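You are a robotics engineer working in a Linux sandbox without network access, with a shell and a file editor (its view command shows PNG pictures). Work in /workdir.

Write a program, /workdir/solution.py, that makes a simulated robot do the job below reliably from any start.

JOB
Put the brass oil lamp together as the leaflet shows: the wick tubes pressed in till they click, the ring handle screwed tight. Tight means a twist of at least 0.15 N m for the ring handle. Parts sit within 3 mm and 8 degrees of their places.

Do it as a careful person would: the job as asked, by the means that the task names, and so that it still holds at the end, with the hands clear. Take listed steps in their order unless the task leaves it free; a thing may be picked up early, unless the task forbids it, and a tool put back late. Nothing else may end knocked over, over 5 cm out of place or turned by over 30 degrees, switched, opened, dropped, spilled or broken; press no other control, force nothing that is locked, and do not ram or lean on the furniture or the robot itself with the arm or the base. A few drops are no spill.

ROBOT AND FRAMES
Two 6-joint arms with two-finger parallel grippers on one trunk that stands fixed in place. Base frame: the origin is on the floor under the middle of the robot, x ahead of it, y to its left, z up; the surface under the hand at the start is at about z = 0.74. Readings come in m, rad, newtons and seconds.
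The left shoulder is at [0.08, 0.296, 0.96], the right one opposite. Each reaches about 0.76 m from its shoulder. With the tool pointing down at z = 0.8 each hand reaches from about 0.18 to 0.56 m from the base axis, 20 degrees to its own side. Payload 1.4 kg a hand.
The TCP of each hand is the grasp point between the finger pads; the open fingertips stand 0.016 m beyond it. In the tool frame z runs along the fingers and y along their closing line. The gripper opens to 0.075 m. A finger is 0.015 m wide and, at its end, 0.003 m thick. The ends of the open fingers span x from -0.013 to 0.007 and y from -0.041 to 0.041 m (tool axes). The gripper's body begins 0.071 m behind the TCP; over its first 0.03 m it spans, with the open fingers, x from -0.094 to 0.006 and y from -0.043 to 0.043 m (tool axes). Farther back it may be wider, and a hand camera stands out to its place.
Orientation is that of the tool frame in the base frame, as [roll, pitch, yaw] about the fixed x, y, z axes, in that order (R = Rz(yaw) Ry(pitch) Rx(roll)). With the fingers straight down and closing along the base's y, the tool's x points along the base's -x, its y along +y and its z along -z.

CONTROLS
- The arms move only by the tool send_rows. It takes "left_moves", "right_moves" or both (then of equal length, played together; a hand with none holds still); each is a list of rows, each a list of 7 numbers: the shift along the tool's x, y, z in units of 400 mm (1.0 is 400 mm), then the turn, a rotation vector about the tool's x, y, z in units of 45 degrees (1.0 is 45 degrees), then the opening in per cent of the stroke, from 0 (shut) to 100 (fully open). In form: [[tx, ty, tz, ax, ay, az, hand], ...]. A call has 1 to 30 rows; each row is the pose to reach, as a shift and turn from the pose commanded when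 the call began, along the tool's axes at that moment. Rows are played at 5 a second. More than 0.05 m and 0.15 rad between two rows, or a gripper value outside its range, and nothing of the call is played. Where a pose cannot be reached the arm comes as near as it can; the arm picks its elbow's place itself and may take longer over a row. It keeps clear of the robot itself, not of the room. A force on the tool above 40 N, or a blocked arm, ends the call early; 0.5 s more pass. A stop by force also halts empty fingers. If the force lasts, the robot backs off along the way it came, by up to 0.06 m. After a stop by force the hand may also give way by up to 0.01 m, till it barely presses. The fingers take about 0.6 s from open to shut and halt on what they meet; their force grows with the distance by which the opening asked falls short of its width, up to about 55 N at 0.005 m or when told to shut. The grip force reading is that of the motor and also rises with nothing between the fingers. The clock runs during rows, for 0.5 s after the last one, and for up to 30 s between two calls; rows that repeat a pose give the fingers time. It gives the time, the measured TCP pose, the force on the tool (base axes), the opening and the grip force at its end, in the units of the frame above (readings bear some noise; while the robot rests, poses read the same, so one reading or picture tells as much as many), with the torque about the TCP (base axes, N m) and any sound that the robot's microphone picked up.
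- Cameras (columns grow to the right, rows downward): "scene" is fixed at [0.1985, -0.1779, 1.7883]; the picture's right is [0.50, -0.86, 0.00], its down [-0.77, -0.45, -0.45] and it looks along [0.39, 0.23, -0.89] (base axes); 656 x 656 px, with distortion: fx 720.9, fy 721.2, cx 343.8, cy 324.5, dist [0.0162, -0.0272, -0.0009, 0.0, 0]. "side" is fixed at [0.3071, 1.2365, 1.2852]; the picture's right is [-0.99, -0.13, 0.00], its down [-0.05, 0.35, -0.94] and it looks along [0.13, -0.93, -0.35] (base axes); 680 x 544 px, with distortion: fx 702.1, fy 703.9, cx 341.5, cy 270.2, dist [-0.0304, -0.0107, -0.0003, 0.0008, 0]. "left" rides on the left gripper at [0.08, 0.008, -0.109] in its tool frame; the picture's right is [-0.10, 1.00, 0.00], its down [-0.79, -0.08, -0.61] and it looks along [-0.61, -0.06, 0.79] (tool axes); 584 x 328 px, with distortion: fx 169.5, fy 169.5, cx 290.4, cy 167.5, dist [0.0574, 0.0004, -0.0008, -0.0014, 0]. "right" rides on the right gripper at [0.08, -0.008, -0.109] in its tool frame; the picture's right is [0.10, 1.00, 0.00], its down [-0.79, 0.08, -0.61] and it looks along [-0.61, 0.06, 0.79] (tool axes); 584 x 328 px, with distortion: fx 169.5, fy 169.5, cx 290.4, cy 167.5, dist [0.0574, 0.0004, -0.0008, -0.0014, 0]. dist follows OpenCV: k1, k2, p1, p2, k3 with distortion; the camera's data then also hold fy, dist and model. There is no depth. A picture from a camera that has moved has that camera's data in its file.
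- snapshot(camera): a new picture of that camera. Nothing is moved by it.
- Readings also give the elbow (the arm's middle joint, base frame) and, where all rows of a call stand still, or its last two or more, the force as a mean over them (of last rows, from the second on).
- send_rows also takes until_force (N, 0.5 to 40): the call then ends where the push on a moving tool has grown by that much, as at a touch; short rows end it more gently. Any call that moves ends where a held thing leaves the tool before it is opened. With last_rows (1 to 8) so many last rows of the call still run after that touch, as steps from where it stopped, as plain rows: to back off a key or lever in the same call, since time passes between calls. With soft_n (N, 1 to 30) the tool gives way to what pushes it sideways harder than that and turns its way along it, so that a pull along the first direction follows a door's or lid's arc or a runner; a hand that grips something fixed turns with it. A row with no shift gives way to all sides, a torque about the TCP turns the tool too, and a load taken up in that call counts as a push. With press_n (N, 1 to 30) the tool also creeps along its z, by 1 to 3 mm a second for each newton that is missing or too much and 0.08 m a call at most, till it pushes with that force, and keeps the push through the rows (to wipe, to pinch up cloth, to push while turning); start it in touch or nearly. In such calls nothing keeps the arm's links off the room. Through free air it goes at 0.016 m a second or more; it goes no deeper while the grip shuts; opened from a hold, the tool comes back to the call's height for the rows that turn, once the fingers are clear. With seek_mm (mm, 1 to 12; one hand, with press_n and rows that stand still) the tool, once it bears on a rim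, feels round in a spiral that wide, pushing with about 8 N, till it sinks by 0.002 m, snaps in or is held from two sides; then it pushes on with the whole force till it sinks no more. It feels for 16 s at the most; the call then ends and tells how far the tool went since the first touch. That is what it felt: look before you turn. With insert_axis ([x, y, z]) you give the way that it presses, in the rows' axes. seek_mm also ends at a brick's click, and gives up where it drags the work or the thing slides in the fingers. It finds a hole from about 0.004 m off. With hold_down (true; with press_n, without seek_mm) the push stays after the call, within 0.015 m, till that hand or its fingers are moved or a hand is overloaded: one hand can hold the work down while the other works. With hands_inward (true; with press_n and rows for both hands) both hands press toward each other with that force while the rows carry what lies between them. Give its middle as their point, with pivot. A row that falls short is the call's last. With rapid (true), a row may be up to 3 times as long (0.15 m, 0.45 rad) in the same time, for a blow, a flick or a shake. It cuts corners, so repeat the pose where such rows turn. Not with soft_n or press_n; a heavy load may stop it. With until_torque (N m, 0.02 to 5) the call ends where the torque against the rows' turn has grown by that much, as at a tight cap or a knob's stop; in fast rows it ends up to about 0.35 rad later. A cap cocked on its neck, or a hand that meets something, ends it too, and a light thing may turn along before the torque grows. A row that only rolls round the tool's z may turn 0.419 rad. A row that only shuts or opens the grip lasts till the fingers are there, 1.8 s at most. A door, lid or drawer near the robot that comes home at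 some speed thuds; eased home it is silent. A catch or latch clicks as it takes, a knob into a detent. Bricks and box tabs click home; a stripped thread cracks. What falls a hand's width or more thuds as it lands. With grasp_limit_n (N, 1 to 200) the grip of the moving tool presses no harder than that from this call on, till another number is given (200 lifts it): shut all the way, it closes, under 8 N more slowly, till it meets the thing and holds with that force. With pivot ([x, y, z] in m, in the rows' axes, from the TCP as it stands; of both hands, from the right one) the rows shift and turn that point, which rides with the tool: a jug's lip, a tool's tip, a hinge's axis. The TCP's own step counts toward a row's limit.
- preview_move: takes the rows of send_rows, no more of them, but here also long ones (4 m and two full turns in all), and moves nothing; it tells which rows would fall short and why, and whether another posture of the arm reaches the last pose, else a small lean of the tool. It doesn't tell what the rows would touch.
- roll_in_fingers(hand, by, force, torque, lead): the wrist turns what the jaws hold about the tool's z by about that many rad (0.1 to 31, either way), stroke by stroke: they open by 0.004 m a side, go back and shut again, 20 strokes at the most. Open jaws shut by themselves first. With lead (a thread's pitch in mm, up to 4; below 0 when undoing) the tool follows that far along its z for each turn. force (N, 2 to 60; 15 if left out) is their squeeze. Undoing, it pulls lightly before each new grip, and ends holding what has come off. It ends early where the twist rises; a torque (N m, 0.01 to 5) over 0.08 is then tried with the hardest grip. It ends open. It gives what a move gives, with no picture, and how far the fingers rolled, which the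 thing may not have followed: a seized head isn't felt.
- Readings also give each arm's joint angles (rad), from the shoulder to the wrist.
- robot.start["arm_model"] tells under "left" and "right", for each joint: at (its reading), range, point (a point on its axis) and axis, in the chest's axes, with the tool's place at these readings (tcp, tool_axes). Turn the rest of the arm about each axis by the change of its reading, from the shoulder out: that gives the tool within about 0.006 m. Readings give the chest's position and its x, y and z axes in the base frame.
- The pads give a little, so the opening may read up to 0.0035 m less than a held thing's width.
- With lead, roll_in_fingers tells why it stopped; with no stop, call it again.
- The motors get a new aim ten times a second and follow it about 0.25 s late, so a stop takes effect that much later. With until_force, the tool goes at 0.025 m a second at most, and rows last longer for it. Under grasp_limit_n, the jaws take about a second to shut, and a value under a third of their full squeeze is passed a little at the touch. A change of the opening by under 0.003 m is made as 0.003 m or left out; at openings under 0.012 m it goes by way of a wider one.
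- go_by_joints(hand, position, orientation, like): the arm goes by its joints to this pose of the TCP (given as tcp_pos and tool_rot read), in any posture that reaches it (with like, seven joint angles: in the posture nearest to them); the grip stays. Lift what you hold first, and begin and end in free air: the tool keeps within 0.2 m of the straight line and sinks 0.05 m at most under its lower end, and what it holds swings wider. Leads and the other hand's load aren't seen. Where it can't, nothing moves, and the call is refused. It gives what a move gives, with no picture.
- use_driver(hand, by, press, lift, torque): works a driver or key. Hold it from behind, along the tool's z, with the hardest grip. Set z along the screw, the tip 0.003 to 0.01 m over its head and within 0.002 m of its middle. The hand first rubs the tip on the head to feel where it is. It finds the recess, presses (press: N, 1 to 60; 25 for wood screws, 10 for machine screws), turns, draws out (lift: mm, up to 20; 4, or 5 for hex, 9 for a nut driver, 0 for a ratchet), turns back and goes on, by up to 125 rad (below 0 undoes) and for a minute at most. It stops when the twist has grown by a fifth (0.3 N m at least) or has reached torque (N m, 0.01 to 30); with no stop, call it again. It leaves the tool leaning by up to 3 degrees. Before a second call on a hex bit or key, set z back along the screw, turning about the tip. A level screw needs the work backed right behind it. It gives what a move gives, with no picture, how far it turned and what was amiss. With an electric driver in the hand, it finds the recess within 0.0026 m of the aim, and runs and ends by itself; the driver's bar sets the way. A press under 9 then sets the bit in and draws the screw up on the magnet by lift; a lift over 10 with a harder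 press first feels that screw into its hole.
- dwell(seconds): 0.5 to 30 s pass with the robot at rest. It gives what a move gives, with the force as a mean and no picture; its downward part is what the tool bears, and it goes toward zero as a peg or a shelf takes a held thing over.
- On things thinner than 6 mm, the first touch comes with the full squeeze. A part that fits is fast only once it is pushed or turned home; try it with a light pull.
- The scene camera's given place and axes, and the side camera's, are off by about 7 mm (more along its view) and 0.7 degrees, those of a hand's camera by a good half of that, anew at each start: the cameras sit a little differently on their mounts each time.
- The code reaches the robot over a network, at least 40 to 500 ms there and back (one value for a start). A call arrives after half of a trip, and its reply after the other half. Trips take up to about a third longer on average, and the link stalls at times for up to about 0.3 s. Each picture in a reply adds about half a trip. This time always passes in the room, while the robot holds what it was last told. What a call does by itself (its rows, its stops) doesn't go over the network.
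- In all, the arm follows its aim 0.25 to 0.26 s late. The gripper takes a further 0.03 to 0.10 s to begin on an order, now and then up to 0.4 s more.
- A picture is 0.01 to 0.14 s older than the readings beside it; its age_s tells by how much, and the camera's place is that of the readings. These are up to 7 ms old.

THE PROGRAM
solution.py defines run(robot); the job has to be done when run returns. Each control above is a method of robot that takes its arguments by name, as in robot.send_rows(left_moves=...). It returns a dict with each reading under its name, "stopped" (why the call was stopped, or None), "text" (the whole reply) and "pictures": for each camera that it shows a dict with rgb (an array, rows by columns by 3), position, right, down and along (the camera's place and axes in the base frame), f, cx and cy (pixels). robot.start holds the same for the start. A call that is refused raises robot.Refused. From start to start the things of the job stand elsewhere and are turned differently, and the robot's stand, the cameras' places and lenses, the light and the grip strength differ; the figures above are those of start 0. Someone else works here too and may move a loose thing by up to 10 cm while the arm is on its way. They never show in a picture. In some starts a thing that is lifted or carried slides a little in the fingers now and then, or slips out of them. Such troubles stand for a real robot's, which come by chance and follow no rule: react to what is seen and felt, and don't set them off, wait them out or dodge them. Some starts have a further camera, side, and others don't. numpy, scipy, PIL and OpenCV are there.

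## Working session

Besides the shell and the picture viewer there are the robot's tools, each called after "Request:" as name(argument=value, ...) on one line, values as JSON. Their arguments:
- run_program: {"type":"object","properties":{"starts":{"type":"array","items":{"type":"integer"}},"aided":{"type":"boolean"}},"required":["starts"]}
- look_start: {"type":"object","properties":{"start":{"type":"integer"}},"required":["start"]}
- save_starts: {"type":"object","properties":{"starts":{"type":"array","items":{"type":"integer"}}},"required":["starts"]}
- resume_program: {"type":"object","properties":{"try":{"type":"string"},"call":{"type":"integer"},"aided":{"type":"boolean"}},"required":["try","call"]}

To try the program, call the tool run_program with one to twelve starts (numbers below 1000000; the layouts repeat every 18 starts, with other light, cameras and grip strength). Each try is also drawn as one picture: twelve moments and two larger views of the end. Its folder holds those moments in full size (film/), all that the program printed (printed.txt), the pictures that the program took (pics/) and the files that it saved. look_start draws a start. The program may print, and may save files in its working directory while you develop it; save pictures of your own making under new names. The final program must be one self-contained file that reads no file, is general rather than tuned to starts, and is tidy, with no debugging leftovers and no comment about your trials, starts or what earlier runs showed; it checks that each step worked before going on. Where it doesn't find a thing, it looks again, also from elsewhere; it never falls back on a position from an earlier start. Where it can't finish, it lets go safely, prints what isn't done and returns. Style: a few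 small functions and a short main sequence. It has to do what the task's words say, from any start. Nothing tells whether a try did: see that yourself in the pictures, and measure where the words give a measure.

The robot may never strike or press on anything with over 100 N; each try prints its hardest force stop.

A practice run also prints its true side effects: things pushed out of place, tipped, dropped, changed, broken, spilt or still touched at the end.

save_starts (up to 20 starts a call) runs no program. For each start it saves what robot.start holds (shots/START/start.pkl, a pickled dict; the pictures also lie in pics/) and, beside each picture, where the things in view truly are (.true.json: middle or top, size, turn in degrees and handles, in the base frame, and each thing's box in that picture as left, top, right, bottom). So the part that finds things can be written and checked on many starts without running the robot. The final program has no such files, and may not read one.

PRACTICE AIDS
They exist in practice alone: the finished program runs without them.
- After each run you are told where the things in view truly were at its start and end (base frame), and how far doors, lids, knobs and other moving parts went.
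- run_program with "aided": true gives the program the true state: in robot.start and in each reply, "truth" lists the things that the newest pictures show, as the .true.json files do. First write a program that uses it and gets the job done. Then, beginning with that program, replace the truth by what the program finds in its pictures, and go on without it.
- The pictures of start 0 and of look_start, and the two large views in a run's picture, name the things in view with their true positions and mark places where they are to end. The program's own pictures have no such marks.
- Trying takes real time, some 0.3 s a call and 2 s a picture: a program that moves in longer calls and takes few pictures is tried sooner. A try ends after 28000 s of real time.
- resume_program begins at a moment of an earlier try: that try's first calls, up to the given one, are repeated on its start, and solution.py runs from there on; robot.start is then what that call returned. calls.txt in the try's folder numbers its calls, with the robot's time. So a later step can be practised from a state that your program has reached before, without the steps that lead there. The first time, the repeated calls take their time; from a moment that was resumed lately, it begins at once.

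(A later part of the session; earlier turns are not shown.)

```bash
cd /workdir && cat src/7_job.py
```

```text
# ---------------------------------------------------------------- looking, taking and setting down

def overview(belief, arms):
    """Find all things: with the scene camera, and what that does not show with the hands' cameras."""
    for arm in arms.values():
        arm.park()
    loose = [name for name in PARTS if name in belief.parts and belief.parent[name] is None]
    for name in loose:
        belief.loosen(name, doubt(belief, name, belief[name], 3, 3))
    verdicts = arm.look("scene")
    for name in loose:
        if verdicts.get(name) is False:
            belief.lose(name)
    survey(belief, "scene", arm.picture, THINGS)
    belief.table = belief.table or table_room(belief, arm.picture)
    for arm in arms.values():
        arm.look()
    for bearing, hand in product((-0.7, 0, -0.35, 0.4), SIDE):
        if not {*PARTS} <= {*belief.parts}:
            belief.unknown = [UNSEEN]
            arms[hand].go_over(mount(hand) @ spin(2, bearing * SIDE[hand]) @ shift(0.27, 0, 0) @ DOWN, 0.04)
            arms[hand].look()
            survey(belief, hand, arms[hand].picture, THINGS)
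            arms[hand].park()
    belief.unknown = []


def call_up(arms, hand, opening):
    """The arm that is to work, the other one being out of its way."""
    arms[PARTNER[hand]].park()
    arms[hand].opening = opening
    return arms[hand]


def inspect(belief, arms, name, slope):
    """Bring the nearer hand's camera close to a part, so that it looks down by about that slope."""
    point = middle(name, belief[name])
    arm = call_up(arms, min(SIDE, key=lambda hand: norm(point - mount(hand)[:3, 3])), 0)
    posture = viewpoint(belief, arm.hand, point, lambda line: 1 - 3 * (line[:, 2] + slope) ** 2,
                        [belief.joints[PARTNER[arm.hand]]], [name])
    if posture is None:
        raise Trouble(f"no hand gets a view of the {name}")
    arm.travel(posture)
    return arm


def refind(belief, arm, name):
    """Search for a loose part afresh, near where it was thought to be."""
    last = belief[name]
    belief.parts.remove(name)
    arm.look()
    survey(belief, arm.hand, arm.picture, [name], last)
    if name not in belief.parts:
        belief.lost.add(name)
        raise Trouble(f"the {name} is not where it was seen")


def sliding(belief, name):
    """How a part may have moved: a held one in the pads, a mounted one round its axis, a loose one on the table."""
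    if belief.parent[name] in SIDE:
        return adjoint(inv(belief.local[name])) @ spread(1, 0.2, 1, 0.3, 2, 0.3) + spread(0, 0, 0, 0, 0, 2)
    return spread(0.2, 0.2, 0.2, 0.2, 0.2, 2) if belief.parent[name] else doubt(belief, name, belief[name], 1, 2)


def missing(belief, watchers, names):
    """Look till these parts are seen, each time allowing that they have moved more. Returns those that aren't."""
    for allowance in (0.5, 3, 8):
        for name in names:
            belief.loosen(name, allowance * sliding(belief, name))
        verdicts = [arm.look() for arm in watchers]
        names = [name for name in names if False in (seen := [verdict.get(name) for verdict in verdicts])
                 and True not in seen]
        if not names:
            break
    return names


def confirm(belief, watchers, *names):
    for name in missing(belief, watchers, names):
        raise Trouble(f"the {name} is not where it should be")


def take(belief, arms, name, targets, rise):
    """Look closely at a part and pick it up, if it can be so that it can come down on one of the targets."""
    if name not in belief.parts:
        raise Trouble(f"the {name} is not found")
    refind(belief, inspect(belief, arms, name, 0.75), name)
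    hand, hold, T = plan(belief, name, targets, rise)
    arm, tool = call_up(arms, hand, hold.opening / 1000), inv(belief[name]) @ T
    arm.go_over(T, HOVER)
    for attempt in range(3):
        confirm(belief, [arm], name)
        miss = (belief[name] @ tool - arm.pose)[:3, 3]
        if attempt == 2 or norm(miss[:2]) < 0.003 and -0.005 < miss[2] < 0.003:
            break
        arm.approach(belief[name] @ tool, 0.04, 0.0025, early=0.004)
    if not -4 < 1000 * arm.grip(0) - hold.width < 4 + hold.skew / 3:
        arm.grip(hold.opening / 1000)
        raise Trouble(f"the fingers did not get the {name}")
    lift(belief, arm, name, hold)
    return arm, hold


def lift(belief, arm, name, hold):
    """Take in that the fingers have a part between them and bear it, and lift it."""
    belief.attach(name, arm.hand)
    belief.loosen(name, adjoint(inv(belief.local[name])) @ spread(0.7, 3, 0.7, 3, 3, 3) * (1 + hold.skew / 20))
    for z in [0] if hold.skew else [-20, 20]:
        belief.constrain(name, arm.hand, np.array([0, 0, hold.height + z]) / 1000, np.array([0, 1, 0]), 0, 0.0004)
    mass, centre = WEIGHTS[kind(name)]
    arm.held_width, arm.taken_from, T = belief.width[arm.hand], belief[name], arm.pose
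    belief.load[arm.hand] = mass, apply(belief.local[name], np.array([[0, 0, centre / 1000]]))[0]
    arm.slide(raised(T, HOVER))
    arm.look()


def let_go(belief, arm, name, parent, opening, rise):
    """Hand the weight over, open the fingers and lift them away."""
    q, (mass, centre) = arm.joints, belief.load[arm.hand]
    for share in (0.5, 0):
        belief.load[arm.hand] = share * mass, centre
        arm.goto(arm.command(q))
    arm.trim, arm.pull = np.zeros((2, 6))
    arm.relax()
    belief.attach(name, parent)
    arm.grip(opening)
    arm.rise(rise)


def set_down(belief, arm, name, T, opening):
    """Bring the tool to a pose at which the held part rests on the table, and leave it there."""
    arm.go_over(T, HOVER)
    belief.loosen(name, sliding(belief, name))
    arm.look()
    T = raised(T, TABLE - lowest(name, T @ belief.local[name]))
    arm.approach(raised(T, 0.015), 0.03, 0.008)
    arm.slide(raised(T, -0.003), 0.005)
    let_go(belief, arm, name, None, opening, HOVER)
    T = settled(name, belief[name])
    belief.put(name, T, doubt(belief, name, T, 8, 8))
    if arm.look().get(name) is False:
        refind(belief, arm, name)


def set_aside(belief, arm, name):
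    opening = min(arm.held_width + 0.02, 0.075)
    set_down(belief, arm, name, choose_aside(belief, arm.hand, name, arm.taken_from, opening), opening)


def bring(belief, arms, name, targets, rise):
    """Pick a part up so that it can come down on one of the targets, by way of a better place if need be.
    Returns the arm, the tool's pose at the target and the opening for letting go."""
    for _ in range(4):
        arm, hold = take(belief, arms, name, targets, rise)
        opening = hold.release / 1000
        score, T = best_turn(belief, arm.hand, targets, inv(belief.local[name]), rise, opening, belief.solids())
        if score > -np.inf and not hold.skew:
            return arm, T, opening
        set_aside(belief, arm, name)
    raise Trouble(f"no hold brings the {name} to its place")


# ---------------------------------------------------------------- the steps of the job

Seat = namedtuple("Seat", "parent pose depth")  # on what and where a part sits, and how far it slides down to there
ROD = 0.194
SEATS = {"stem": 0.035, "font": 0.105, "cover": 0.161, "ring": 0.191}  # heights on the foot; the ring's before screwing
SCREWED = 0.186


def tool_for(belief, name, part, like):
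    """The tool's pose that has the held part at `part`, turned about its axis so as to be nearest to `like`."""
    M = inv(part) @ like @ belief.local[name]
    return part @ spin(2, np.arctan2(M[1, 0] - M[0, 1], M[0, 0] + M[1, 1])) @ inv(belief.local[name])


def stand_foot(belief, arms):
    """Clear a spot that both hands reach, and stand the foot there."""
    belief.spot = choose_spot(belief)
    for name in PARTS[1:]:
        if name in belief.parts and elbow_room(belief, name, belief.spot) < 0:
            set_aside(belief, take(belief, arms, name, belief[name], HOVER)[0], name)
    if "foot" not in belief.parts or norm(belief["foot"][:3, 3] - belief.spot) > 0.02:
        arm, T, opening = bring(belief, arms, "foot", shift(*belief.spot), HOVER)
        set_down(belief, arm, "foot", T, opening)
    belief.spot = belief["foot"][:3, 3]
    if max(screwing_leeway(belief, hand, belief.spot) for hand in SIDE) < 0.04:
        raise Trouble("the foot stands out of reach")


def mounted(belief, name):
    return name in belief.parts and belief.parent[name] in PARTS


def free_seats(belief, name):
    if name not in TUBES:
        return [Seat("foot", shift(0, 0, SEATS[name]), ROD - SEATS[name])]
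    taken = [belief.local[tube][:3, 3] for tube in TUBES if mounted(belief, tube)]
    return [Seat("font", socket @ shift(0, 0, -0.01), 0.01) for socket in SOCKETS
            if all(norm(socket[:3, 3] - place) > 0.03 for place in taken)]


def offset(belief, name, seat):
    return (inv(seat.pose) @ belief.relation(name, seat.parent)[0])[:3, 3]


def over(belief, arm, seat, height):
    """The tool's pose that has the held part that high over a seat."""
    return raised(tool_for(belief, belief.held(arm.hand), belief[seat.parent] @ seat.pose, arm.pose), height)


def watch(belief, arms, arm, seat):
    """Bring the free hand's camera to where it sees what the working hand's camera can't judge."""
    helper, T = arms[PARTNER[arm.hand]], over(belief, arm, seat, seat.depth)
    across = np.cross(T[:3, 1], [0, 0, 1]) / norm(T[:2, 1])
    postures = np.r_[arm.column(T, 0.003, -seat.depth)[::3], arm.column(T, 0.03)[::2]]
    posture = viewpoint(belief, helper.hand, raised(belief[seat.parent] @ seat.pose, seat.depth)[:3, 3],
                        lambda line: (1 - (line @ across) ** 2) * (1 - line[:, 2] ** 2), postures, [])
    if posture is not None:
        helper.opening = 0
        helper.travel(posture)
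    return [arm, helper]


def enter(belief, watchers, name, seat):
    """Centre the held part over the rod or socket and lower it; till it is seen to go on, aim a little aside."""
    arm, depth = watchers[0], seat.depth
    belief.loosen(name, sliding(belief, name))
    for side, aside in enumerate((0, 0.001, 0.0015, 0.0015)):
        aim = seat._replace(pose=seat.pose @ spin(2, 2.1 * side) @ shift(aside, 0, 0))
        for attempt in range(4):
            confirm(belief, watchers, name, seat.parent)
            if attempt == 3 or attempt and norm(offset(belief, name, aim)[:2]) < 0.001:
                break
            T = over(belief, arm, aim, depth + (0.005 if attempt else 0.009))
            arm.approach(T, 0.021, 0.0008, belief.local[name][:3, 3])
        arm.slide(over(belief, arm, aim, max(depth - 0.012, -0.006)), 0.004)
        missing(belief, watchers[1:], [name])
        x, y, z = offset(belief, name, seat)
        print("   entered", offset(belief, name, seat) * 1000, depth, file=open("pics.txt", "a"))#DEV
        if z < max(0.002, depth - 0.004, min(0.8 * depth, 0.008)) and np.hypot(x, y) < 0.0035:
            return
        arm.slide(over(belief, arm, aim, depth + 0.02))
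    arm.rise(0.03)
    raise Trouble(f"the {name} does not go on")


def lower(belief, arm, name, seat):
    """Slide the held part down to its seat."""
    for height in np.arange(-0.006, offset(belief, name, seat)[2] - 0.007, 0.03)[::-1]:
        arm.slide(over(belief, arm, seat, height), 0.008)
        if offset(belief, name, seat)[2] > height + 0.015:
            arm.slide(over(belief, arm, seat, seat.depth + 0.02))
            raise Trouble(f"the {name} sticks")


def check_seated(belief, watchers, name, seat, turn):
    belief.add(name, seat.pose @ spin(2, turn), spread(0.4, 0.4, 3, 0.7, 0.7, 6), seat.parent)
    if missing(belief, watchers, [name]) or offset(belief, name, seat)[2] > (0.008 if name in TUBES else 0.004):
        belief.lose(name)
        raise Trouble(f"the {name} does not sit in its place")
    print("   seated", offset(belief, name, seat) * 1000, file=open("pics.txt", "a"))#DEV
    belief.constrain(name, seat.parent, np.zeros(3), np.array([0, 0, 1]), seat.pose[2, 3], 0.0004)


def sits(belief, arms, name, seat):
    """Look from the side whether a part that was lost is in this seat, turned any way."""
    perhaps, L = name + " perhaps", spread(1.5, 1.5, 3, 1, 1, 10)
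    belief.add(perhaps, seat.pose, L, seat.parent)
    try:
        arm = inspect(belief, arms, perhaps, 0.4)
    finally:
        belief.parts.remove(perhaps)
    arm.look()
    T, hidden = belief[perhaps], belief.cover(arm.hand, arm.picture, name)
    score, U = best(matched(belief, name, arm.hand, arm.picture, T @ turn, L, hidden) for turn in TURNS[:18:2])
    print("   sits", score, file=open("pics.txt", "a"))#DEV
    if score > 0.62:
        check_seated(belief, [arm], name, seat, gap(T, U)[5])
    return score > 0.62


def fit(belief, arms, name):
    """Take a part, lead it onto the rod or into a socket, slide it down and leave it there."""
    seats = free_seats(belief, name)
    if mounted(belief, name) or name in belief.lost and any(sits(belief, arms, name, seat) for seat in seats):
        return
    targets = np.array([belief[seat.parent] @ seat.pose for seat in seats])
    arm, T, opening = bring(belief, arms, name, targets, seats[0].depth + 0.03)
    seat = seats[norm((targets - T)[:, :3, 3], axis=1).argmin()]
    arm.go_over(T, seat.depth + 0.03)
    watchers = watch(belief, arms, arm, seat)
    enter(belief, watchers, name, seat)
    lower(belief, arm, name, seat)
    let_go(belief, arm, name, seat.parent, opening, seat.depth + 0.03)
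    check_seated(belief, watchers, name, seat, gap(seat.pose, belief.local[name])[5])


def begin(belief, arms, name):
    if not mounted(belief, name):
        stand_foot(belief, arms)
    fit(belief, arms, name)


def push(arm, tip):
    """Push down with a point of the tool, harder and harder. Returns whether something clicked."""
    touch, posture, floor, clicked = solve(mount(arm.hand), arm.sent), arm.joints, arm.pose[2, 3] - 0.012, False
    for force in range(4, 23, 3):
        lead = weight_torques(posture, (force / 9.81, tip))[1] / arm.STIFFNESS
        arm.play([chain(mount(arm.hand), touch + lead)[6]] * 3)
        if clicked or arm.pose[2, 3] < floor:
            break
        clicked = "snap" in arm.reply["text"] or "click" in arm.reply["text"]
    arm.follow([touch], 0.01)
    return clicked


def plug(belief, arms, name):
    """Stand a tube in a socket and press on its wick with the shut fingers till it clicks."""
    fit(belief, arms, name)
    tools = [shift(0, 0, 0.038) @ spin(1, rad(lean)) @ DOWN @ shift(0, 0, -0.016) for lean in (-10, -25)]
    options = [(*best_turn(belief, hand, belief[name], tool, 0.03, 0, belief.solids([name])), hand, k)
               for hand in SIDE for k, tool in enumerate(tools)]
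    score, T, hand, _ = max(options, key=lambda option: option[0] - 0.3 * option[3])
    if score == -np.inf:
        raise Trouble(f"no hand can press the {name}")
    arm, tool, tip = call_up(arms, hand, 0), inv(belief[name]) @ T, np.array([0, 0, 0.016])
    arm.go_over(T, 0.03)
    for _ in range(2):
        confirm(belief, [arm], "font")
        arm.approach(raised(belief[name] @ tool, 0.005), 0.025, 0.001, tip)
    arm.slide(raised(belief[name] @ tool, -0.002), 0.004)
    clicked = push(arm, tip)
    arm.rise(0.03)
    if not clicked:
        belief.lose(name)
        raise Trouble(f"the {name} did not click")


def tighten(arm):
    """Turn on in small steps. Returns whether the twist has become far more than the 0.15 N m asked for."""
    twists = []
    while len(twists) < 3 or np.mean(twists[-3:]) < 0.42 and len(twists) < 35 and arm.joints[5] > -1.95:
        arm.roll(-0.02, 0.05)
        twists.append(arm.reply[arm.hand + "_moment"][2])
    print("   twist", twists, file=open("pics.txt", "a"))#DEV
    return np.mean(twists[-3:]) > 0.33


def wind(belief, arm, name):
    """Turn the ring by half turns, its loop flat between the fingers. Returns whether it has become tight."""
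    for _ in range(14):
        if not 0.003 < arm.grip(0) < 0.011:
            return False
        tight = not arm.roll(min(-1.25 - arm.joints[5], 0), 0.07, until_torque=0.12) and tighten(arm)
        turn = np.arctan2(*(inv(belief["foot"]) @ arm.pose)[1::-1, 0])
        belief.put(name, shift(0, 0, SCREWED) @ spin(2, turn), spread(0.4, 0.4, 3, 0.7, 0.7, 4), "foot")
        if tight:
            return True
        arm.grip(0.075)
        arm.roll(np.pi * (arm.joints[5] < -1.12), 0.14)
    return False


def screw(belief, arms, name):
    """Stand the ring on the rod, screw it tight and see that it has come down on the cover."""
    fit(belief, arms, name)
    arm = call_up(arms, max(SIDE, key=lambda hand: screwing_leeway(belief, hand, belief["foot"][:3, 3])), 0.075)
    turns = np.arctan2(*belief[name][1::-1, 0]) + np.array([0, np.pi])
    turn = turns[abs(belief.aim(arm.hand, screwing_pose(belief["foot"][:3, 3], turns))[:, 5] - 0.35).argmin()]
    arm.go_over(screwing_pose(belief["foot"][:3, 3], turn), 0.015)
    for _ in range(2):
        confirm(belief, [arm], "foot")
        arm.approach(screwing_pose(belief["foot"][:3, 3], turn), 0.015, 0.001, FLANGE[:3, 3] * [1, 0, 0])
    tight = wind(belief, arm, name)
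    arm.relax()
    arm.grip(0.075)
    arm.rise(0.04)
    if not tight or missing(belief, [arm], [name]) or belief.local[name][2, 3] > SCREWED + 0.003:
        belief.lose(name)
        raise Trouble("the ring is not screwed tight")
    print("   strokes", belief.local[name][:3, 3], file=open("pics.txt", "a"))#DEV


def clear_hands(belief, arms):
    """Lay down what a hand holds, and take both hands out of the way."""
    for arm in sorted(arms.values(), key=lambda arm: (bool(belief.held(arm.hand)), RNG.random())):
        if name := belief.held(arm.hand):
            set_aside(belief, arm, name)
        elif arm.pose[2, 3] < TABLE + 0.1:
            arm.rise(HOVER)
        arm.park()


def persist(belief, arms, step, *names):
    """Do a step; after a mishap, look at everything again and start it anew. Returns whether it is done."""
    for attempt in range(7):
        try:
            if attempt or belief.table is None:
                clear_hands(belief, arms)
                overview(belief, arms)
            step(belief, arms, *names)
            return True
        except Trouble as trouble:
            print(trouble)
    return False


def run(robot):
    belief = Belief(robot.start)
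    arms = {hand: Arm(robot, belief, hand) for hand in SIDE}
    steps = {"stem": begin, "font": fit, **dict.fromkeys(TUBES, plug), "cover": fit, "ring": screw}
    for name in list(steps):
        if not persist(belief, arms, steps[name], name):
            break
        del steps[name]
    persist(belief, arms, clear_hands)
    print("Not done: " + ", ".join(steps) if steps else "The lamp is put together.")
```

```bash
cd /workdir && cat src/6_plan.py
```

```text
# ---------------------------------------------------------------- choosing holds, places and views

# Where on its axis a part is held and how thick it is there, the openings for taking and for letting go, the depths
# in the pads (all mm); the leans of the tool from the axis, the best lean, and how far askew the fingers close on a
# lying part (degrees). A hold that is askew only serves to bring the part nearer.
Hold = namedtuple("Hold", "height width opening release depths leans liked skew", defaults=[0])
Grasp = namedtuple("Grasp", "hand hold pose")
ASLANT = [sign * (90 + tilt) for sign in (1, -1) for tilt in (-45, *range(-40, 41, 10), 45)]
STRETCHED = [sign * (90 + tilt) for sign in (1, -1) for tilt in (-48, -44, -40, 40, 44, 48)]
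OVERTURNED = [sign * lean for sign in (1, -1) for lean in range(45, 181, 5)]
HOLDS = {  # the later ones serve where the earlier ones don't
    "foot": [Hold(178, 7.5, 45, 45, [0], range(-80, 81, 10), 0)],
    "stem": [Hold(65, 28.5, 52, 52, [5], range(-70, 56, 5), 25), Hold(35, 29, 52, 52, [7], ASLANT, 45),
             *(Hold(35, 29, 65, 65, [7], STRETCHED, 45, skew) for skew in (20, 40))],
    "font": [Hold(51, 45.5, 68, 68, [9], range(-65, 41, 5), 0), Hold(51, 45.5, 68, 68, [9], ASLANT, 0),
             Hold(27.5, 67, 75, 75, [9], OVERTURNED, 0)],
    "cover": [Hold(8, 48.5, 72, 72, [10, 12], range(-60, 41, 5), 0), Hold(5, 48.5, 72, 62, [8], OVERTURNED, 0)],
    "tube": [*(Hold(20, 16.5, opening, 34, [9, 11], ASLANT, 50) for opening in (34, 27)),
             *(Hold(18, 16.5, 38 + skew / 4, 50, [13], STRETCHED, 50, skew) for skew in (10, 20, 30, 40, 55, 70, 85))],
    "ring": [Hold(10, 21.3, 38, 75, [7, 10], ASLANT, 60), Hold(12, 21.3, 31, 75, [7, 10], ASLANT, 60),
             Hold(40.5, 49, 68, 75, [10, 12], ASLANT, 60), Hold(9, 21.3, 44, 75, [11], STRETCHED, 60, 20),
             *(Hold(40.5, 49, 68, 75, [15], STRETCHED, 60, skew) for skew in (10, 25, 40, 55))],
}
WEIGHTS = {"foot": (1.2, 20), "stem": (0.25, 35), "font": (0.4, 28), "cover": (0.15, 10), "tube": (0.02, 16),
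           "ring": (0.1, 25)}  # kg, and mm up the axis
TURNS = spin(2, rad(np.arange(0, 360, 10)))
HOVER = 0.05


def ease(belief, hand, poses, rise, width, solids):
    """How good each pose is to come down on from `rise` above; minus infinity where it can't be done."""
    q = belief.aim(hand, raised(poses[:, None], np.array([0, rise / 3, rise])))
    room, score = leeway(q).min(1), np.full(len(poses), -np.inf)
    fit = room > 0.05
    if fit.any():
        free = belief.clearance(hand, q[fit], width, solids, partner=[]).min(1)
        score[fit] = np.where(free > 0, -0.05 / room[fit] - 0.002 / np.clip(free + 0.002, 0.002, 0.02), -np.inf)
    return score - 0.02 * np.nan_to_num(norm(q[:, 2] - belief.joints[hand], axis=1))


def best_turn(belief, hand, frames, hold, rise, width, solids):
    """The score and pose of the best tool pose that has this hold on any of the frames, turned about its axis."""
    poses = (frames.reshape(-1, 1, 4, 4) @ TURNS @ hold).reshape(-1, 4, 4)
    score = ease(belief, hand, poses, rise, width, solids)
    return score.max(), poses[score.argmax()]


def plan(belief, name, targets, rise):
    """The hand, hold and tool pose to take a part with: if possible, so that it can come down on one of the targets."""
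    part, solids, others, options = belief[name], belief.solids(), belief.solids([name]), []
    for rank, hold in enumerate(HOLDS[kind(name)]):
        spot = shift(0, 0, hold.height / 1000)
        centre = shift(*(part @ spot)[:3, 3])
        sources = centre @ spin(2, rad([*{hold.skew, -hold.skew}])) @ inv(centre) @ part
        for hand, lean, depth in product(SIDE, hold.leans, hold.depths):
            tool = spot @ spin(1, rad(lean)) @ DOWN @ shift(0.002, 0, -depth / 1000)
            take, T = best_turn(belief, hand, sources, tool, HOVER, hold.opening / 1000, solids)
            if take > -np.inf:
                put = -2 if hold.skew else best_turn(belief, hand, targets, tool, rise, hold.release / 1000, others)[0]
                score = take + max(put, -2) - 0.15 * rank - abs(lean - hold.liked) / 150
                options.append((score, take, Grasp(hand, hold, T)))
        if any(take > -0.8 for _, take, _ in options):
            break
    if not options:
        raise Trouble(f"no hand can take the {name}")
    return best(options)[2]


def free_places(belief, radius, but):
    """Places on the table with that much room round them."""
    places, room = belief.table
    for T, size in belief.solids(but):
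        room = np.minimum(room, distance(places, T, size * [1, 1, 3, 1]))
    return places[(room > radius) & (places[:, 0] > 0.265)]


def screwing_pose(place, turn):
    """The tool over a lamp that stands there: the last joint's axis is the lamp's, the fingers flank the loop."""
    return shift(place[..., 0], place[..., 1], TABLE + 0.215) @ spin(2, turn) @ DOWN @ shift(-FLANGE[0, 3], 0, 0)


def screwing_leeway(belief, hand, places):
    x, y = (places[..., k] - mount(hand)[k, 3] for k in (0, 1))
    return leeway(belief.aim(hand, raised(screwing_pose(places, np.arctan2(y, x)), 0.015)))


def elbow_room(belief, name, places):
    """How much farther a part lies from each place than the hands need with the lamp standing there."""
    return norm((places - middle(name, belief[name]))[..., :2], axis=-1) - (0.145 if name == "font" else 0.115)


def choose_spot(belief):
    """Where to build the lamp: between the arms, near enough to screw from above, with few parts in the way."""
    places = free_places(belief, 0.08, PARTS)
    room = np.maximum(*(screwing_leeway(belief, hand, places) for hand in SIDE))
    if not (room > 0.08).any():
        raise Trouble("no room for the lamp")
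    cost = np.interp(room, [0.07, 0.08, 0.17], [99, 0.5, 0]) + 40 * places[:, 1] ** 2 + 3 * abs(places[:, 0] - 0.33)
    for name in {*PARTS[1:]} & {*belief.parts}:
        cost += np.interp(elbow_room(belief, name, places), [-0.001, 0, 0.03], [0.9, 0.3, 0])
    if "foot" in belief.parts:
        cost -= 0.2 * (norm(places - belief["foot"][:3, 3], axis=1) < 0.01)
    return places[cost.argmin()]


def choose_aside(belief, hand, name, before, opening):
    """A tool pose that lays the held part down as it lay before, but in easy reach and out of the lamp's way.
    A part that has fallen over is set as nearly upright as the hand can."""
    places = free_places(belief, 0.035 + {"foot": 0.057, "font": 0.07}.get(name, 0.03), [name])
    places, held = np.r_[[middle(name, before)], RNG.choice(places, 4000)], belief.local[name]
    fallen = name in ("font", "cover") and before[2, 2] < 0.95
    turn, pitch = np.r_[[[0, 0]], RNG.uniform([0, -2], [2 * np.pi, 2], (4000, 2))].T
    parts = spin(2, turn) @ before @ inv(held) @ spin(1, pitch * fallen) @ held
    parts = shift(*(places - middle(name, parts))[:, :2].T, TABLE - lowest(name, parts)) @ parts
    parts[0] = before
    reach = np.min([norm(places[:, :2] - mount(other)[:2, 3], axis=1) for other in SIDE], 0)
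    score = (ease(belief, hand, raised(parts @ inv(held), 0.004), HOVER, opening, belief.solids())
             - 3 * abs(reach - 0.36) - 3 * fallen * np.arccos(np.clip(parts[:, 2, 2], -1, 1))
             - np.interp(norm((places - belief.spot)[:, :2], axis=1), [0.15, 0.18, 0.5], [2, 0, 0.3]))
    return parts[score.argmax()] @ inv(held)


def viewpoint(belief, hand, point, merit, partner, but):
    """A posture from which this hand's camera sees a point closely, beside its own fingers and along a line of high
    merit. The other arm passes through the postures `partner`; in the first it must not hide the point."""
    bearing, height, roll, sideways, upward, far = RNG.uniform(
        [0, 0, -np.pi, -0.65, -0.2, 0.12], [2 * np.pi, 1.2, np.pi, 0.65, 0.45, 0.35], (20000, 6)).T
    eyes = shift(*point) @ spin(2, bearing) @ spin(1, np.pi / 2 + height) @ shift(0, 0, -far)
    cameras = eyes @ spin(2, roll) @ spin(0, -upward) @ spin(1, sideways)
    q, other = belief.aim(hand, cameras @ inv(belief.local[hand + " camera"])), PARTNER[hand]
    score = merit(eyes[:, :3, 2]) / (far + 0.1) - 0.15 * norm(q - belief.joints[hand], axis=1)
    usable = np.flatnonzero((leeway(q) > 0.1) & ((upward > 0.28) | (abs(sideways) > 0.5)))
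    centres, radii = arm_balls(belief.frames(other, partner[0]), hand_balls(belief.width[other]))
    solids, screens = belief.solids(), belief.solids(but)
    for k in usable[np.argsort(-score[usable])]:
        sight = np.linspace(point, eyes[k, :3, 3], 30)[2:]
        if ((norm(sight[:, None] - centres, axis=-1) - radii).min() > 0.002 and
                all(distance(sight[1:], *screen).min() > 0.002 for screen in screens) and
                belief.clearance(hand, q[k], belief.width[hand], solids, partner=partner) > 0.03):
            return q[k]
    return None
```

```bash
cd /workdir && cat src/5_arm.py && cat src/3_filter.py
```

```text
# ---------------------------------------------------------------- moving and looking

def raised(T, height):
    return shift(0, 0, height) @ T


def between(q0, q1, step):
    return np.linspace(q0, q1, int(abs(q1 - q0).max() / step) + 2)[1:]


def shortened(stops, toward):
    """The stops after the first without those that can be left out."""
    way, k = [], 0
    while k < len(stops) - 1:
        k = next((j for j in range(len(stops) - 1, k + 1, -1) if (toward(stops[k], stops[j]) == stops[j]).all()), k + 1)
        way.append(stops[k])
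    return way


class Arm:
    STIFFNESS = np.array([80, 80, 80, 10, 10, 10])  # N m for each radian that a joint trails its command
    SLACK = np.array([5, 13, 7, 7, 7, 7]) / 1000  # how far friction lets each joint trail its command

    def __init__(self, robot, belief, hand):
        self.robot, self.belief, self.hand, self.reply = robot, belief, hand, robot.start
        self.sent, self.opening = belief.read[hand], 0.075
        self.trim, self.pull = np.zeros((2, 6))  # added to the joints' commands: as learnt, and against friction
        self.held_width, self.taken_from = 0.0, None

    @property
    def joints(self):
        return solve(mount(self.hand), self.belief.read[self.hand])

    @property
    def pose(self):
        return self.belief[self.hand]

    def call(self, control, **arguments):
        self.reply = getattr(self.robot, control)(**arguments)
        for hand in SIDE:
            self.belief.follow(hand, self.reply)
        name = self.belief.held(self.hand)
        if name and self.belief.width[self.hand] < 0.6 * self.held_width:
            self.belief.lose(name)
            self.belief.load[self.hand] = 0.0, np.zeros(3)
            self.relax()
            raise Trouble(f"the {name} slipped out of the hand")
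        return self.reply

    def look(self, camera=None):
        """Take a picture in. Returns for each thing whether it is where it was thought to be."""
        camera = camera or self.hand
        self.picture = Picture(self.robot.snapshot(camera=camera)["pictures"][camera])
        return self.belief.take_in(camera, self.picture)

    def command(self, postures):
        """The joint commands that hold these postures under the present load."""
        postures = np.array(postures)
        return postures - weight_torques(postures, self.belief.load[self.hand])[1] / self.STIFFNESS

    def goto(self, q):
        """Set the command outright."""
        T = chain(mount(self.hand), q)[6]
        try:
            done = not self.call("go_by_joints", hand=self.hand, position=T[:3, 3].tolist(),
                                 orientation=Rotation.from_matrix(T[:3, :3]).as_euler("xyz").tolist())["stopped"]
        except self.robot.Refused:
            done = False
        self.sent = T if done else self.belief.read[self.hand]
        return done

    def relax(self):
        """Command the posture that the arm has, so that it pushes on nothing."""
        self.goto(self.command(self.joints))

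    def play(self, poses, **options):
        """Send the tool through poses as the motors count them. Returns False if it was stopped."""
        for first in range(0, len(poses), 30):
            rows = [[*(gap(self.sent, T) / np.repeat([0.4, np.pi / 4], 3)).tolist(), self.opening / 0.075 * 100]
                    for T in poses[first:first + 30]]
            reply = self.call("send_rows", **{self.hand + "_moves": rows}, **options)
            if reply["stopped"] or "out of reach" in reply["text"]:
                self.relax()
                return False
            self.sent = poses[first:first + 30][-1]
        return True

    def follow(self, postures, step=0.04):
        """Go through postures in straight lines of the joints, at most `step` metres to a row."""
        way, heavy = [solve(mount(self.hand), self.sent)], self.belief.load[self.hand][0] > 0.7
        for q in self.command(postures):
            fine = chain(mount(self.hand), np.linspace(way[-1], q, 9))[6]
            moves = norm([gap(A, B).reshape(2, 3) for A, B in zip(fine, fine[1:])], axis=2) * [1, 1 / 3]
            way += list(np.linspace(way[-1], q, int(8 * moves.max() / (0.06 if heavy else step)) + 2)[1:])
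        if heavy:  # rows count the sag under a heavy load as a blocked arm
            return all(self.goto(q) for q in way[1:])
        return self.play(chain(mount(self.hand), np.array(way[1:]))[6])

    def grip(self, opening):
        self.opening = opening
        self.play([self.sent] * 3)
        return self.belief.width[self.hand]

    def route(self, goal, detour):
        """Postures on a clear way to the goal: ways grow at random from both ends till two of them meet."""
        belief, ends = self.belief, np.array([self.joints, goal])
        room = max(belief.width[self.hand], self.opening), belief.solids()
        gaps = belief.clearance(self.hand, ends, *room, load=True)

        def toward(a, b):
            way = between(a, b, 0.03)
            need = np.minimum((gaps - 0.002 + 0.04 * norm(way[:, None] - ends, axis=2)).min(1), 0.025)
            return np.vstack([a, way])[np.cumprod(belief.clearance(self.hand, way, *room, load=True) > need).sum()]

        trees = [[[ends[0]]], [[goal]]]
        for tries in range(detour, 500 if gaps[1] > -0.004 else 0):
            q = trees[tries % 2][RNG.integers(len(trees[tries % 2]))][-1]
            if tries:
                q = np.clip(q + RNG.normal(size=6) * RNG.uniform(0.05, 0.2 + tries / 400), LOWEST + 0.1, HIGHEST - 0.1)
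            for tree in trees[::-1 if tries % 2 else 1]:
                path, target = min(tree, key=lambda path: norm(path[-1] - q)), q
                q = toward(path[-1], target)
                tree.append(path + [q])
            if (q == target).all():
                stops = trees[0][-1] + trees[1][-1][::-1]
                return np.repeat(stops if detour else shortened(stops, toward), 2, 0)
        raise Trouble(f"no clear way for the {self.hand} arm")

    def travel(self, goal):
        self.trim, self.pull = np.zeros((2, 6))
        if leeway(goal) < 0 or not any(self.follow(self.route(goal, detour)) for detour in (0, 2, 2)):
            raise Trouble(f"the {self.hand} arm does not get where it should")

    def go_over(self, T, height):
        self.travel(self.belief.aim(self.hand, raised(T, height)))

    def park(self):
        side = SIDE[self.hand]
        goal = solve(mount(self.hand), shift(0.24, 0.44 * side, 1) @ spin(2, 0.5 * side) @ DOWN)
        if abs(goal - self.joints).max() > 0.1:
            self.travel(goal)

    def column(self, T, top, bottom=0.0, braking=1):
        """Postures for an upright line over a pose; with braking, the steps get shorter."""
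        left = np.linspace(1, 0, int(braking * abs(top - bottom) / 0.012) + 2) ** braking
        q = self.belief.aim(self.hand, raised(T, bottom + (top - bottom) * left))
        if leeway(q).min() < 0:
            raise Trouble(f"the {self.hand} arm does not reach")
        return q

    def approach(self, T, height, tolerance, point=np.zeros(3), early=0.0):
        """Come down on a pose from that height, again and again till `point` of the tool is near enough;
        the fingertips may meet the table by `early` too soon. Each joint starts from beyond its slack,
        so that it ends the same way each time."""
        for attempt in range(4):
            way = self.column(T, height, braking=2.5)
            self.pull = np.where(way[-1] > way[0], 1, -1) * self.SLACK
            lead = np.sign(self.pull) * np.clip(3 * self.SLACK - abs(way[-1] - way[0]), 0, 1)
            back = [*way[-4::-3], way[0]] if self.pose[2, 3] < T[2, 3] + height - 0.008 else []
            way = np.array([*back, *[way[0] - lead] * 2, *way + self.pull])
            if not self.follow(way + self.trim):
                raise Trouble("the hand met something")
            miss = (apply(self.pose, point[None]) - apply(T, point[None]))[0]
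            print("   miss", (miss * 1000).round(1), (self.trim * 1000).round(0), file=open("pics.txt", "a"))#DEV
            if miss[2] > 0.015:
                raise Trouble("the hand came down on something")
            excused = np.clip(miss[2], 0, early)
            gain = 0.5 if self.trim.any() else 0.9
            self.trim += gain * (self.belief.aim(self.hand, raised(T, excused)) - self.joints)
            if norm(miss[:2]) < tolerance * (1 + attempt / 4) and abs(miss[2] - excused) < max(tolerance, 0.002):
                break

    def slide(self, T, step=0.01):
        """Move the tool along an upright line to T."""
        way = self.column(T, self.pose[2, 3] - T[2, 3])
        self.pull = np.clip(self.pull + 2 * (way[-1] - way[0]), -self.SLACK, self.SLACK)
        return self.follow(way[1:] + self.trim + self.pull, step)

    def rise(self, height):
        """Go straight up by that much, or as far as the arm reaches."""
        heights = np.arange(0, height + 0.001, 0.005)
        within = np.cumprod(leeway(self.belief.aim(self.hand, raised(self.pose, heights))) > 0.01).sum()
        if within > 1:
            self.slide(raised(self.pose, heights[within - 1]), 0.02)

    def roll(self, angle, step, **options):
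        """Turn the last joint alone."""
        q = solve(mount(self.hand), self.sent)
        return self.play(chain(mount(self.hand), between(q, q + angle * np.eye(6)[5], step))[6], **options)
# ---------------------------------------------------------------- what is where

def spread(*deviations):
    """A square root of the covariance for shifts in millimetres and turns in degrees."""
    return np.diag(np.r_[np.array(deviations[:3]) / 1000, rad(deviations[3:])])


def root(covariance):
    values, vectors = np.linalg.eigh(covariance)
    return vectors * np.sqrt(np.maximum(values, 1e-14))


class Belief:
    """A Kalman filter over a tree of frames (arm bases, tools, cameras, parts) and the joints' errors."""
    WOBBLE = spread(0.7, 0.7, 0.7, 0.15, 0.15, 0.15)

    def __init__(self, readings):
        self.trace = []#DEV
        self.parent, self.local, self.slots, self.P = {}, {}, {}, np.zeros((0, 0))
        self.joints, self.read, self.width, self.errors, self.parts = {}, {}, {}, {}, []
        self.given, self.load = {}, {hand: (0.0, np.zeros(3)) for hand in SIDE}
        self.unknown, self.lost, self.table, self.spot = [UNSEEN], set(), None, None
        for hand, side in SIDE.items():
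            self.put(hand + " base", mount(hand), spread(9, 6, 5, 0.5, 0.5, 0.5))
            self.put(hand, np.eye(4), self.WOBBLE, hand + " arm")
            self.errors |= {hand + " offset": np.zeros(6), hand + " sag": np.array([0, 0, 0, 0.012, 0.019, 0])}
            self.reset(hand + " offset", np.diag([12, 15, 15, 45, 25, 35]) / 1000)
            self.reset(hand + " sag", np.diag([0, 2, 3, 8, 8, 8]) / 1000)
            self.follow(hand, readings)
            self.given[hand] = inv(self.read[hand]) @ Picture(readings["pictures"][hand]).pose
            self.put(hand + " camera", self.given[hand], spread(2.5, 2.5, 4.5, 0.3, 0.3, 0.3), hand)
        self.put("scene camera", Picture(readings["pictures"]["scene"]).pose, spread(5, 5, 10, 0.5, 0.5, 0.5))

    def reset(self, name, L):
        if name not in self.slots:
            self.slots[name] = slice(len(self.P), len(self.P) + 6)
            self.P = np.pad(self.P, (0, 6))
        self.P[self.slots[name]] = self.P[:, self.slots[name]] = 0
        self.loosen(name, L)

    def loosen(self, name, L):
        self.P[self.slots[name], self.slots[name]] += L @ L.T

    def put(self, name, T, L, parent=None):
        self.parent[name], self.local[name] = parent, T
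        self.reset(name, L)

    def follow(self, hand, readings):
        """Take in an arm's readings; what was learnt about its wobble fades as its posture changes."""
        a, side = readings[hand + "_joint angles"], SIDE[hand]
        q = np.array([-side * a[0], a[1], a[3], a[4], side * (a[5] - np.pi / 2), side * a[6]])
        keep = np.exp(-norm(q - self.joints.get(hand, q)) / 0.8)
        self.joints[hand], self.width[hand] = q, readings[hand + "_grip_width"]
        self.read[hand] = pose(Rotation.from_euler("xyz", readings[hand + "_tool_rot"]).as_matrix(),
                               readings[hand + "_tcp_pos"])
        self.local[hand] = motion(keep * gap(np.eye(4), self.local[hand]))
        self.P[self.slots[hand]] *= keep
        self.P[:, self.slots[hand]] *= keep
        self.loosen(hand, np.sqrt(1 - keep ** 2) * self.WOBBLE)

    def bent(self, hand, q):
        return self.errors[hand + " offset"] + self.errors[hand + " sag"] * sum(weight_torques(q, self.load[hand]))

    def frames(self, hand, q):
        """Where the links truly are when the joints read q."""
        return chain(self.local[hand + " base"], q + self.bent(hand, q))

    def aim(self, hand, T):
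        """What the joints read when the tool truly is at T."""
        q = solve(self.local[hand + " base"], T @ inv(self.local[hand]))
        return q - self.bent(hand, q)

    def locate(self, name):
        """A frame's pose, and its motion in the room for each unit of the filter's state."""
        if name is None:
            return np.eye(4), np.zeros((6, len(self.P)))
        if name.endswith(" arm"):
            hand = name.split()[0]
            q, G = self.joints[hand], self.locate(hand + " base")[1]
            F = self.frames(hand, q)
            axes = np.stack([adjoint(f)[:, 3 + k] for f, k in zip(F, AXES)], 1)
            G[:, self.slots[hand + " offset"]] = axes
            G[:, self.slots[hand + " sag"]] = axes * sum(weight_torques(q, self.load[hand]))
            return F[6] @ inv(chain(mount(hand), q)[6]) @ self.read[hand], G
        T, G = self.locate(self.parent[name])
        T = T @ self.local[name]
        G[:, self.slots[name]] += adjoint(T)
        return T, G

    def __getitem__(self, name):
        return self.locate(name)[0]

    def relation(self, name, other):
        """A frame's pose in another one, and how the state moves it along its own axes."""
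        (T, G), (U, H) = self.locate(name), self.locate(other)
        return inv(U) @ T, adjoint(inv(T)) @ (G - H)

    def attach(self, name, parent):
        """From now on the part moves with that frame."""
        F = np.eye(len(self.P))
        self.local[name], F[self.slots[name]] = self.relation(name, parent)
        self.parent[name], self.P = parent, F @ self.P @ F.T

    def correct(self, H, miss):
        """Take in that H @ state equals `miss`, with noise of size one."""
        gain = self.P @ H.T @ inv(H @ self.P @ H.T + np.eye(len(H)))
        self.P -= gain @ H @ self.P
        self.P = (self.P + self.P.T) / 2
        for name, slot in self.slots.items():
            if name in self.errors:
                self.errors[name] = self.errors[name] + gain[slot] @ miss
            else:
                self.local[name] = self.local[name] @ motion(gain[slot] @ miss)

    def constrain(self, name, other, point, direction, distance, tolerance):
        """Take in how far a point of a part lies along a direction of another frame."""
        A, H = self.relation(name, other)
        d = A[:3, :3].T @ direction
        miss = distance - (A[:3, :3] @ point + A[:3, 3]) @ direction
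        self.correct(np.r_[d, np.cross(point, d)][None] @ H / tolerance, np.array([miss / tolerance]))

    def add(self, name, T, L, parent=None):
        self.put(name, T, L, parent)
        self.parts += [name] * (name not in self.parts)

    def lose(self, name):
        """A part that was handled may now be anywhere."""
        self.parts.remove(name)
        self.lost.add(name)

    def shape(self, name):
        return finger_shape(self.width[name]) if name in SIDE else shape_of(name)

    def cover(self, camera, picture, but):
        """A mask of what the arms and the other parts cover in a picture."""
        mask, view = picture.blank(), inv(self[camera + " camera"])
        for name in {*self.parts, *SIDE} - {but, "board", "leaflet"}:
            picture.draw(mask, self.shape(name), view @ self[name])
        for hand in SIDE.keys() - {camera}:
            centres, radii = arm_balls(self.frames(hand, self.joints[hand]), hand_balls(0)[-7:])
            picture.draw_balls(mask, apply(view, centres), radii + 0.005)
        return mask

    def observe(self, name, camera, picture):
        """Match one thing in a picture: True if it is there, False if it is not, None if one can't tell."""
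        (A, H), shape = self.relation(name, camera + " camera"), self.shape(name)
        slack = adjoint(shift(*shape.middle)) @ spread(*np.full(3, 0.08 + 0.6 * norm(A[:3, 3])), 0.1, 0.1, 0.1)
        L = root(H @ self.P @ H.T + slack @ slack.T)
        hidden = self.cover(camera, picture, name)
        z, information, share, count = picture.match(shape, A, L, hidden)
        self.trace.append((name, count, share, norm(z)))#DEV
        plain = share > (0.45 if count > 30 else 0.55)
        if norm(z) > 6 or not (plain or share > 0.3 and picture.likeness(shape, A @ motion(L @ z), hidden) > 0.75):
            return False if count > 30 else None
        W = root(information)
        miss = np.linalg.lstsq(W, z + information @ z, rcond=1e-6)[0]
        W = W.T @ inv(L)
        whiten = inv(np.linalg.cholesky(np.eye(6) + W @ slack @ slack.T @ W.T))
        self.correct(whiten @ W @ H, whiten @ miss)
        return True

    def take_in(self, camera, picture):
        """Match the fingers and then the things, those that look largest first. Returns the verdicts."""
        eye, verdicts = camera + " camera", {}
        if camera in SIDE:
            self.read[camera] = picture.pose @ inv(self.given[camera])
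            if not self.held(camera):
                self.observe(camera, camera, picture)
        places = {name: middle(name, self.relation(name, eye)[0]) for name in self.parts if name != "leaflet"}
        for name in sorted(places, key=lambda name: (name != "board") * norm(places[name]) / shape_of(name).radius):
            if places[name][2] > 0.3 * norm(places[name]):
                verdicts[name] = self.observe(name, camera, picture)
            if name == "board":
                picture.discount(picture.draw(picture.blank(), shape_of(name), self.relation(name, eye)[0]))
        return verdicts

    def held(self, hand):
        return next((name for name in self.parts if self.parent[name] == hand), None)

    def solids(self, but=()):
        return self.unknown + [(self[name] @ T, size) for name in self.parts if name not in but
                                and self.parent[name] not in SIDE for T, size in shape_of(name).solids]

    def balls(self, hand, width, load):
        balls, name = hand_balls(width), self.held(hand)
        balls[:, 3] += 0.04 * np.maximum(norm(balls[:, [0, 2]], axis=1) - 0.02, 0)
        points = apply(self.local[name], shape_of(name).points[::11]) if load and name else np.zeros((0, 3))
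        return np.r_[np.pad(points, ((0, 0), (0, 1))), balls]

    def clearance(self, hand, q, width, solids, load=False, partner=None):
        """The least gap between the arm (with its load) and the room, for each posture."""
        frames = self.frames(hand, q)
        centres, radii = arm_balls(frames, self.balls(hand, width, load))
        own = centres[..., :-12, :] @ frames[1][..., :3, :3] + inv(frames[1])[..., None, :3, 3]
        least = np.minimum((centres[..., 2] - TABLE - radii).min(-1),
                           (distance(own, *UPPER_ARM) - radii[:-12]).min(-1))
        least = np.minimum(least, (inv(frames[0]) @ frames[4])[..., 0, 3] - 0.09)  # the wrist keeps off the first axis
        for T, size in solids + KEEP_OUT:
            least = np.minimum(least, (distance(centres, T, size) - radii).min(-1))
        other = PARTNER[hand]
        for posture in [self.joints[other]] if partner is None else partner:
            others, sizes = arm_balls(self.frames(other, posture), self.balls(other, self.width[other], True))
            squares = (centres ** 2).sum(-1)[..., None] + (others ** 2).sum(-1) - 2 * centres @ others.T
            least = np.minimum(least, (np.sqrt(abs(squares)) - radii[:, None] - sizes).min((-1, -2)))
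        return least
```

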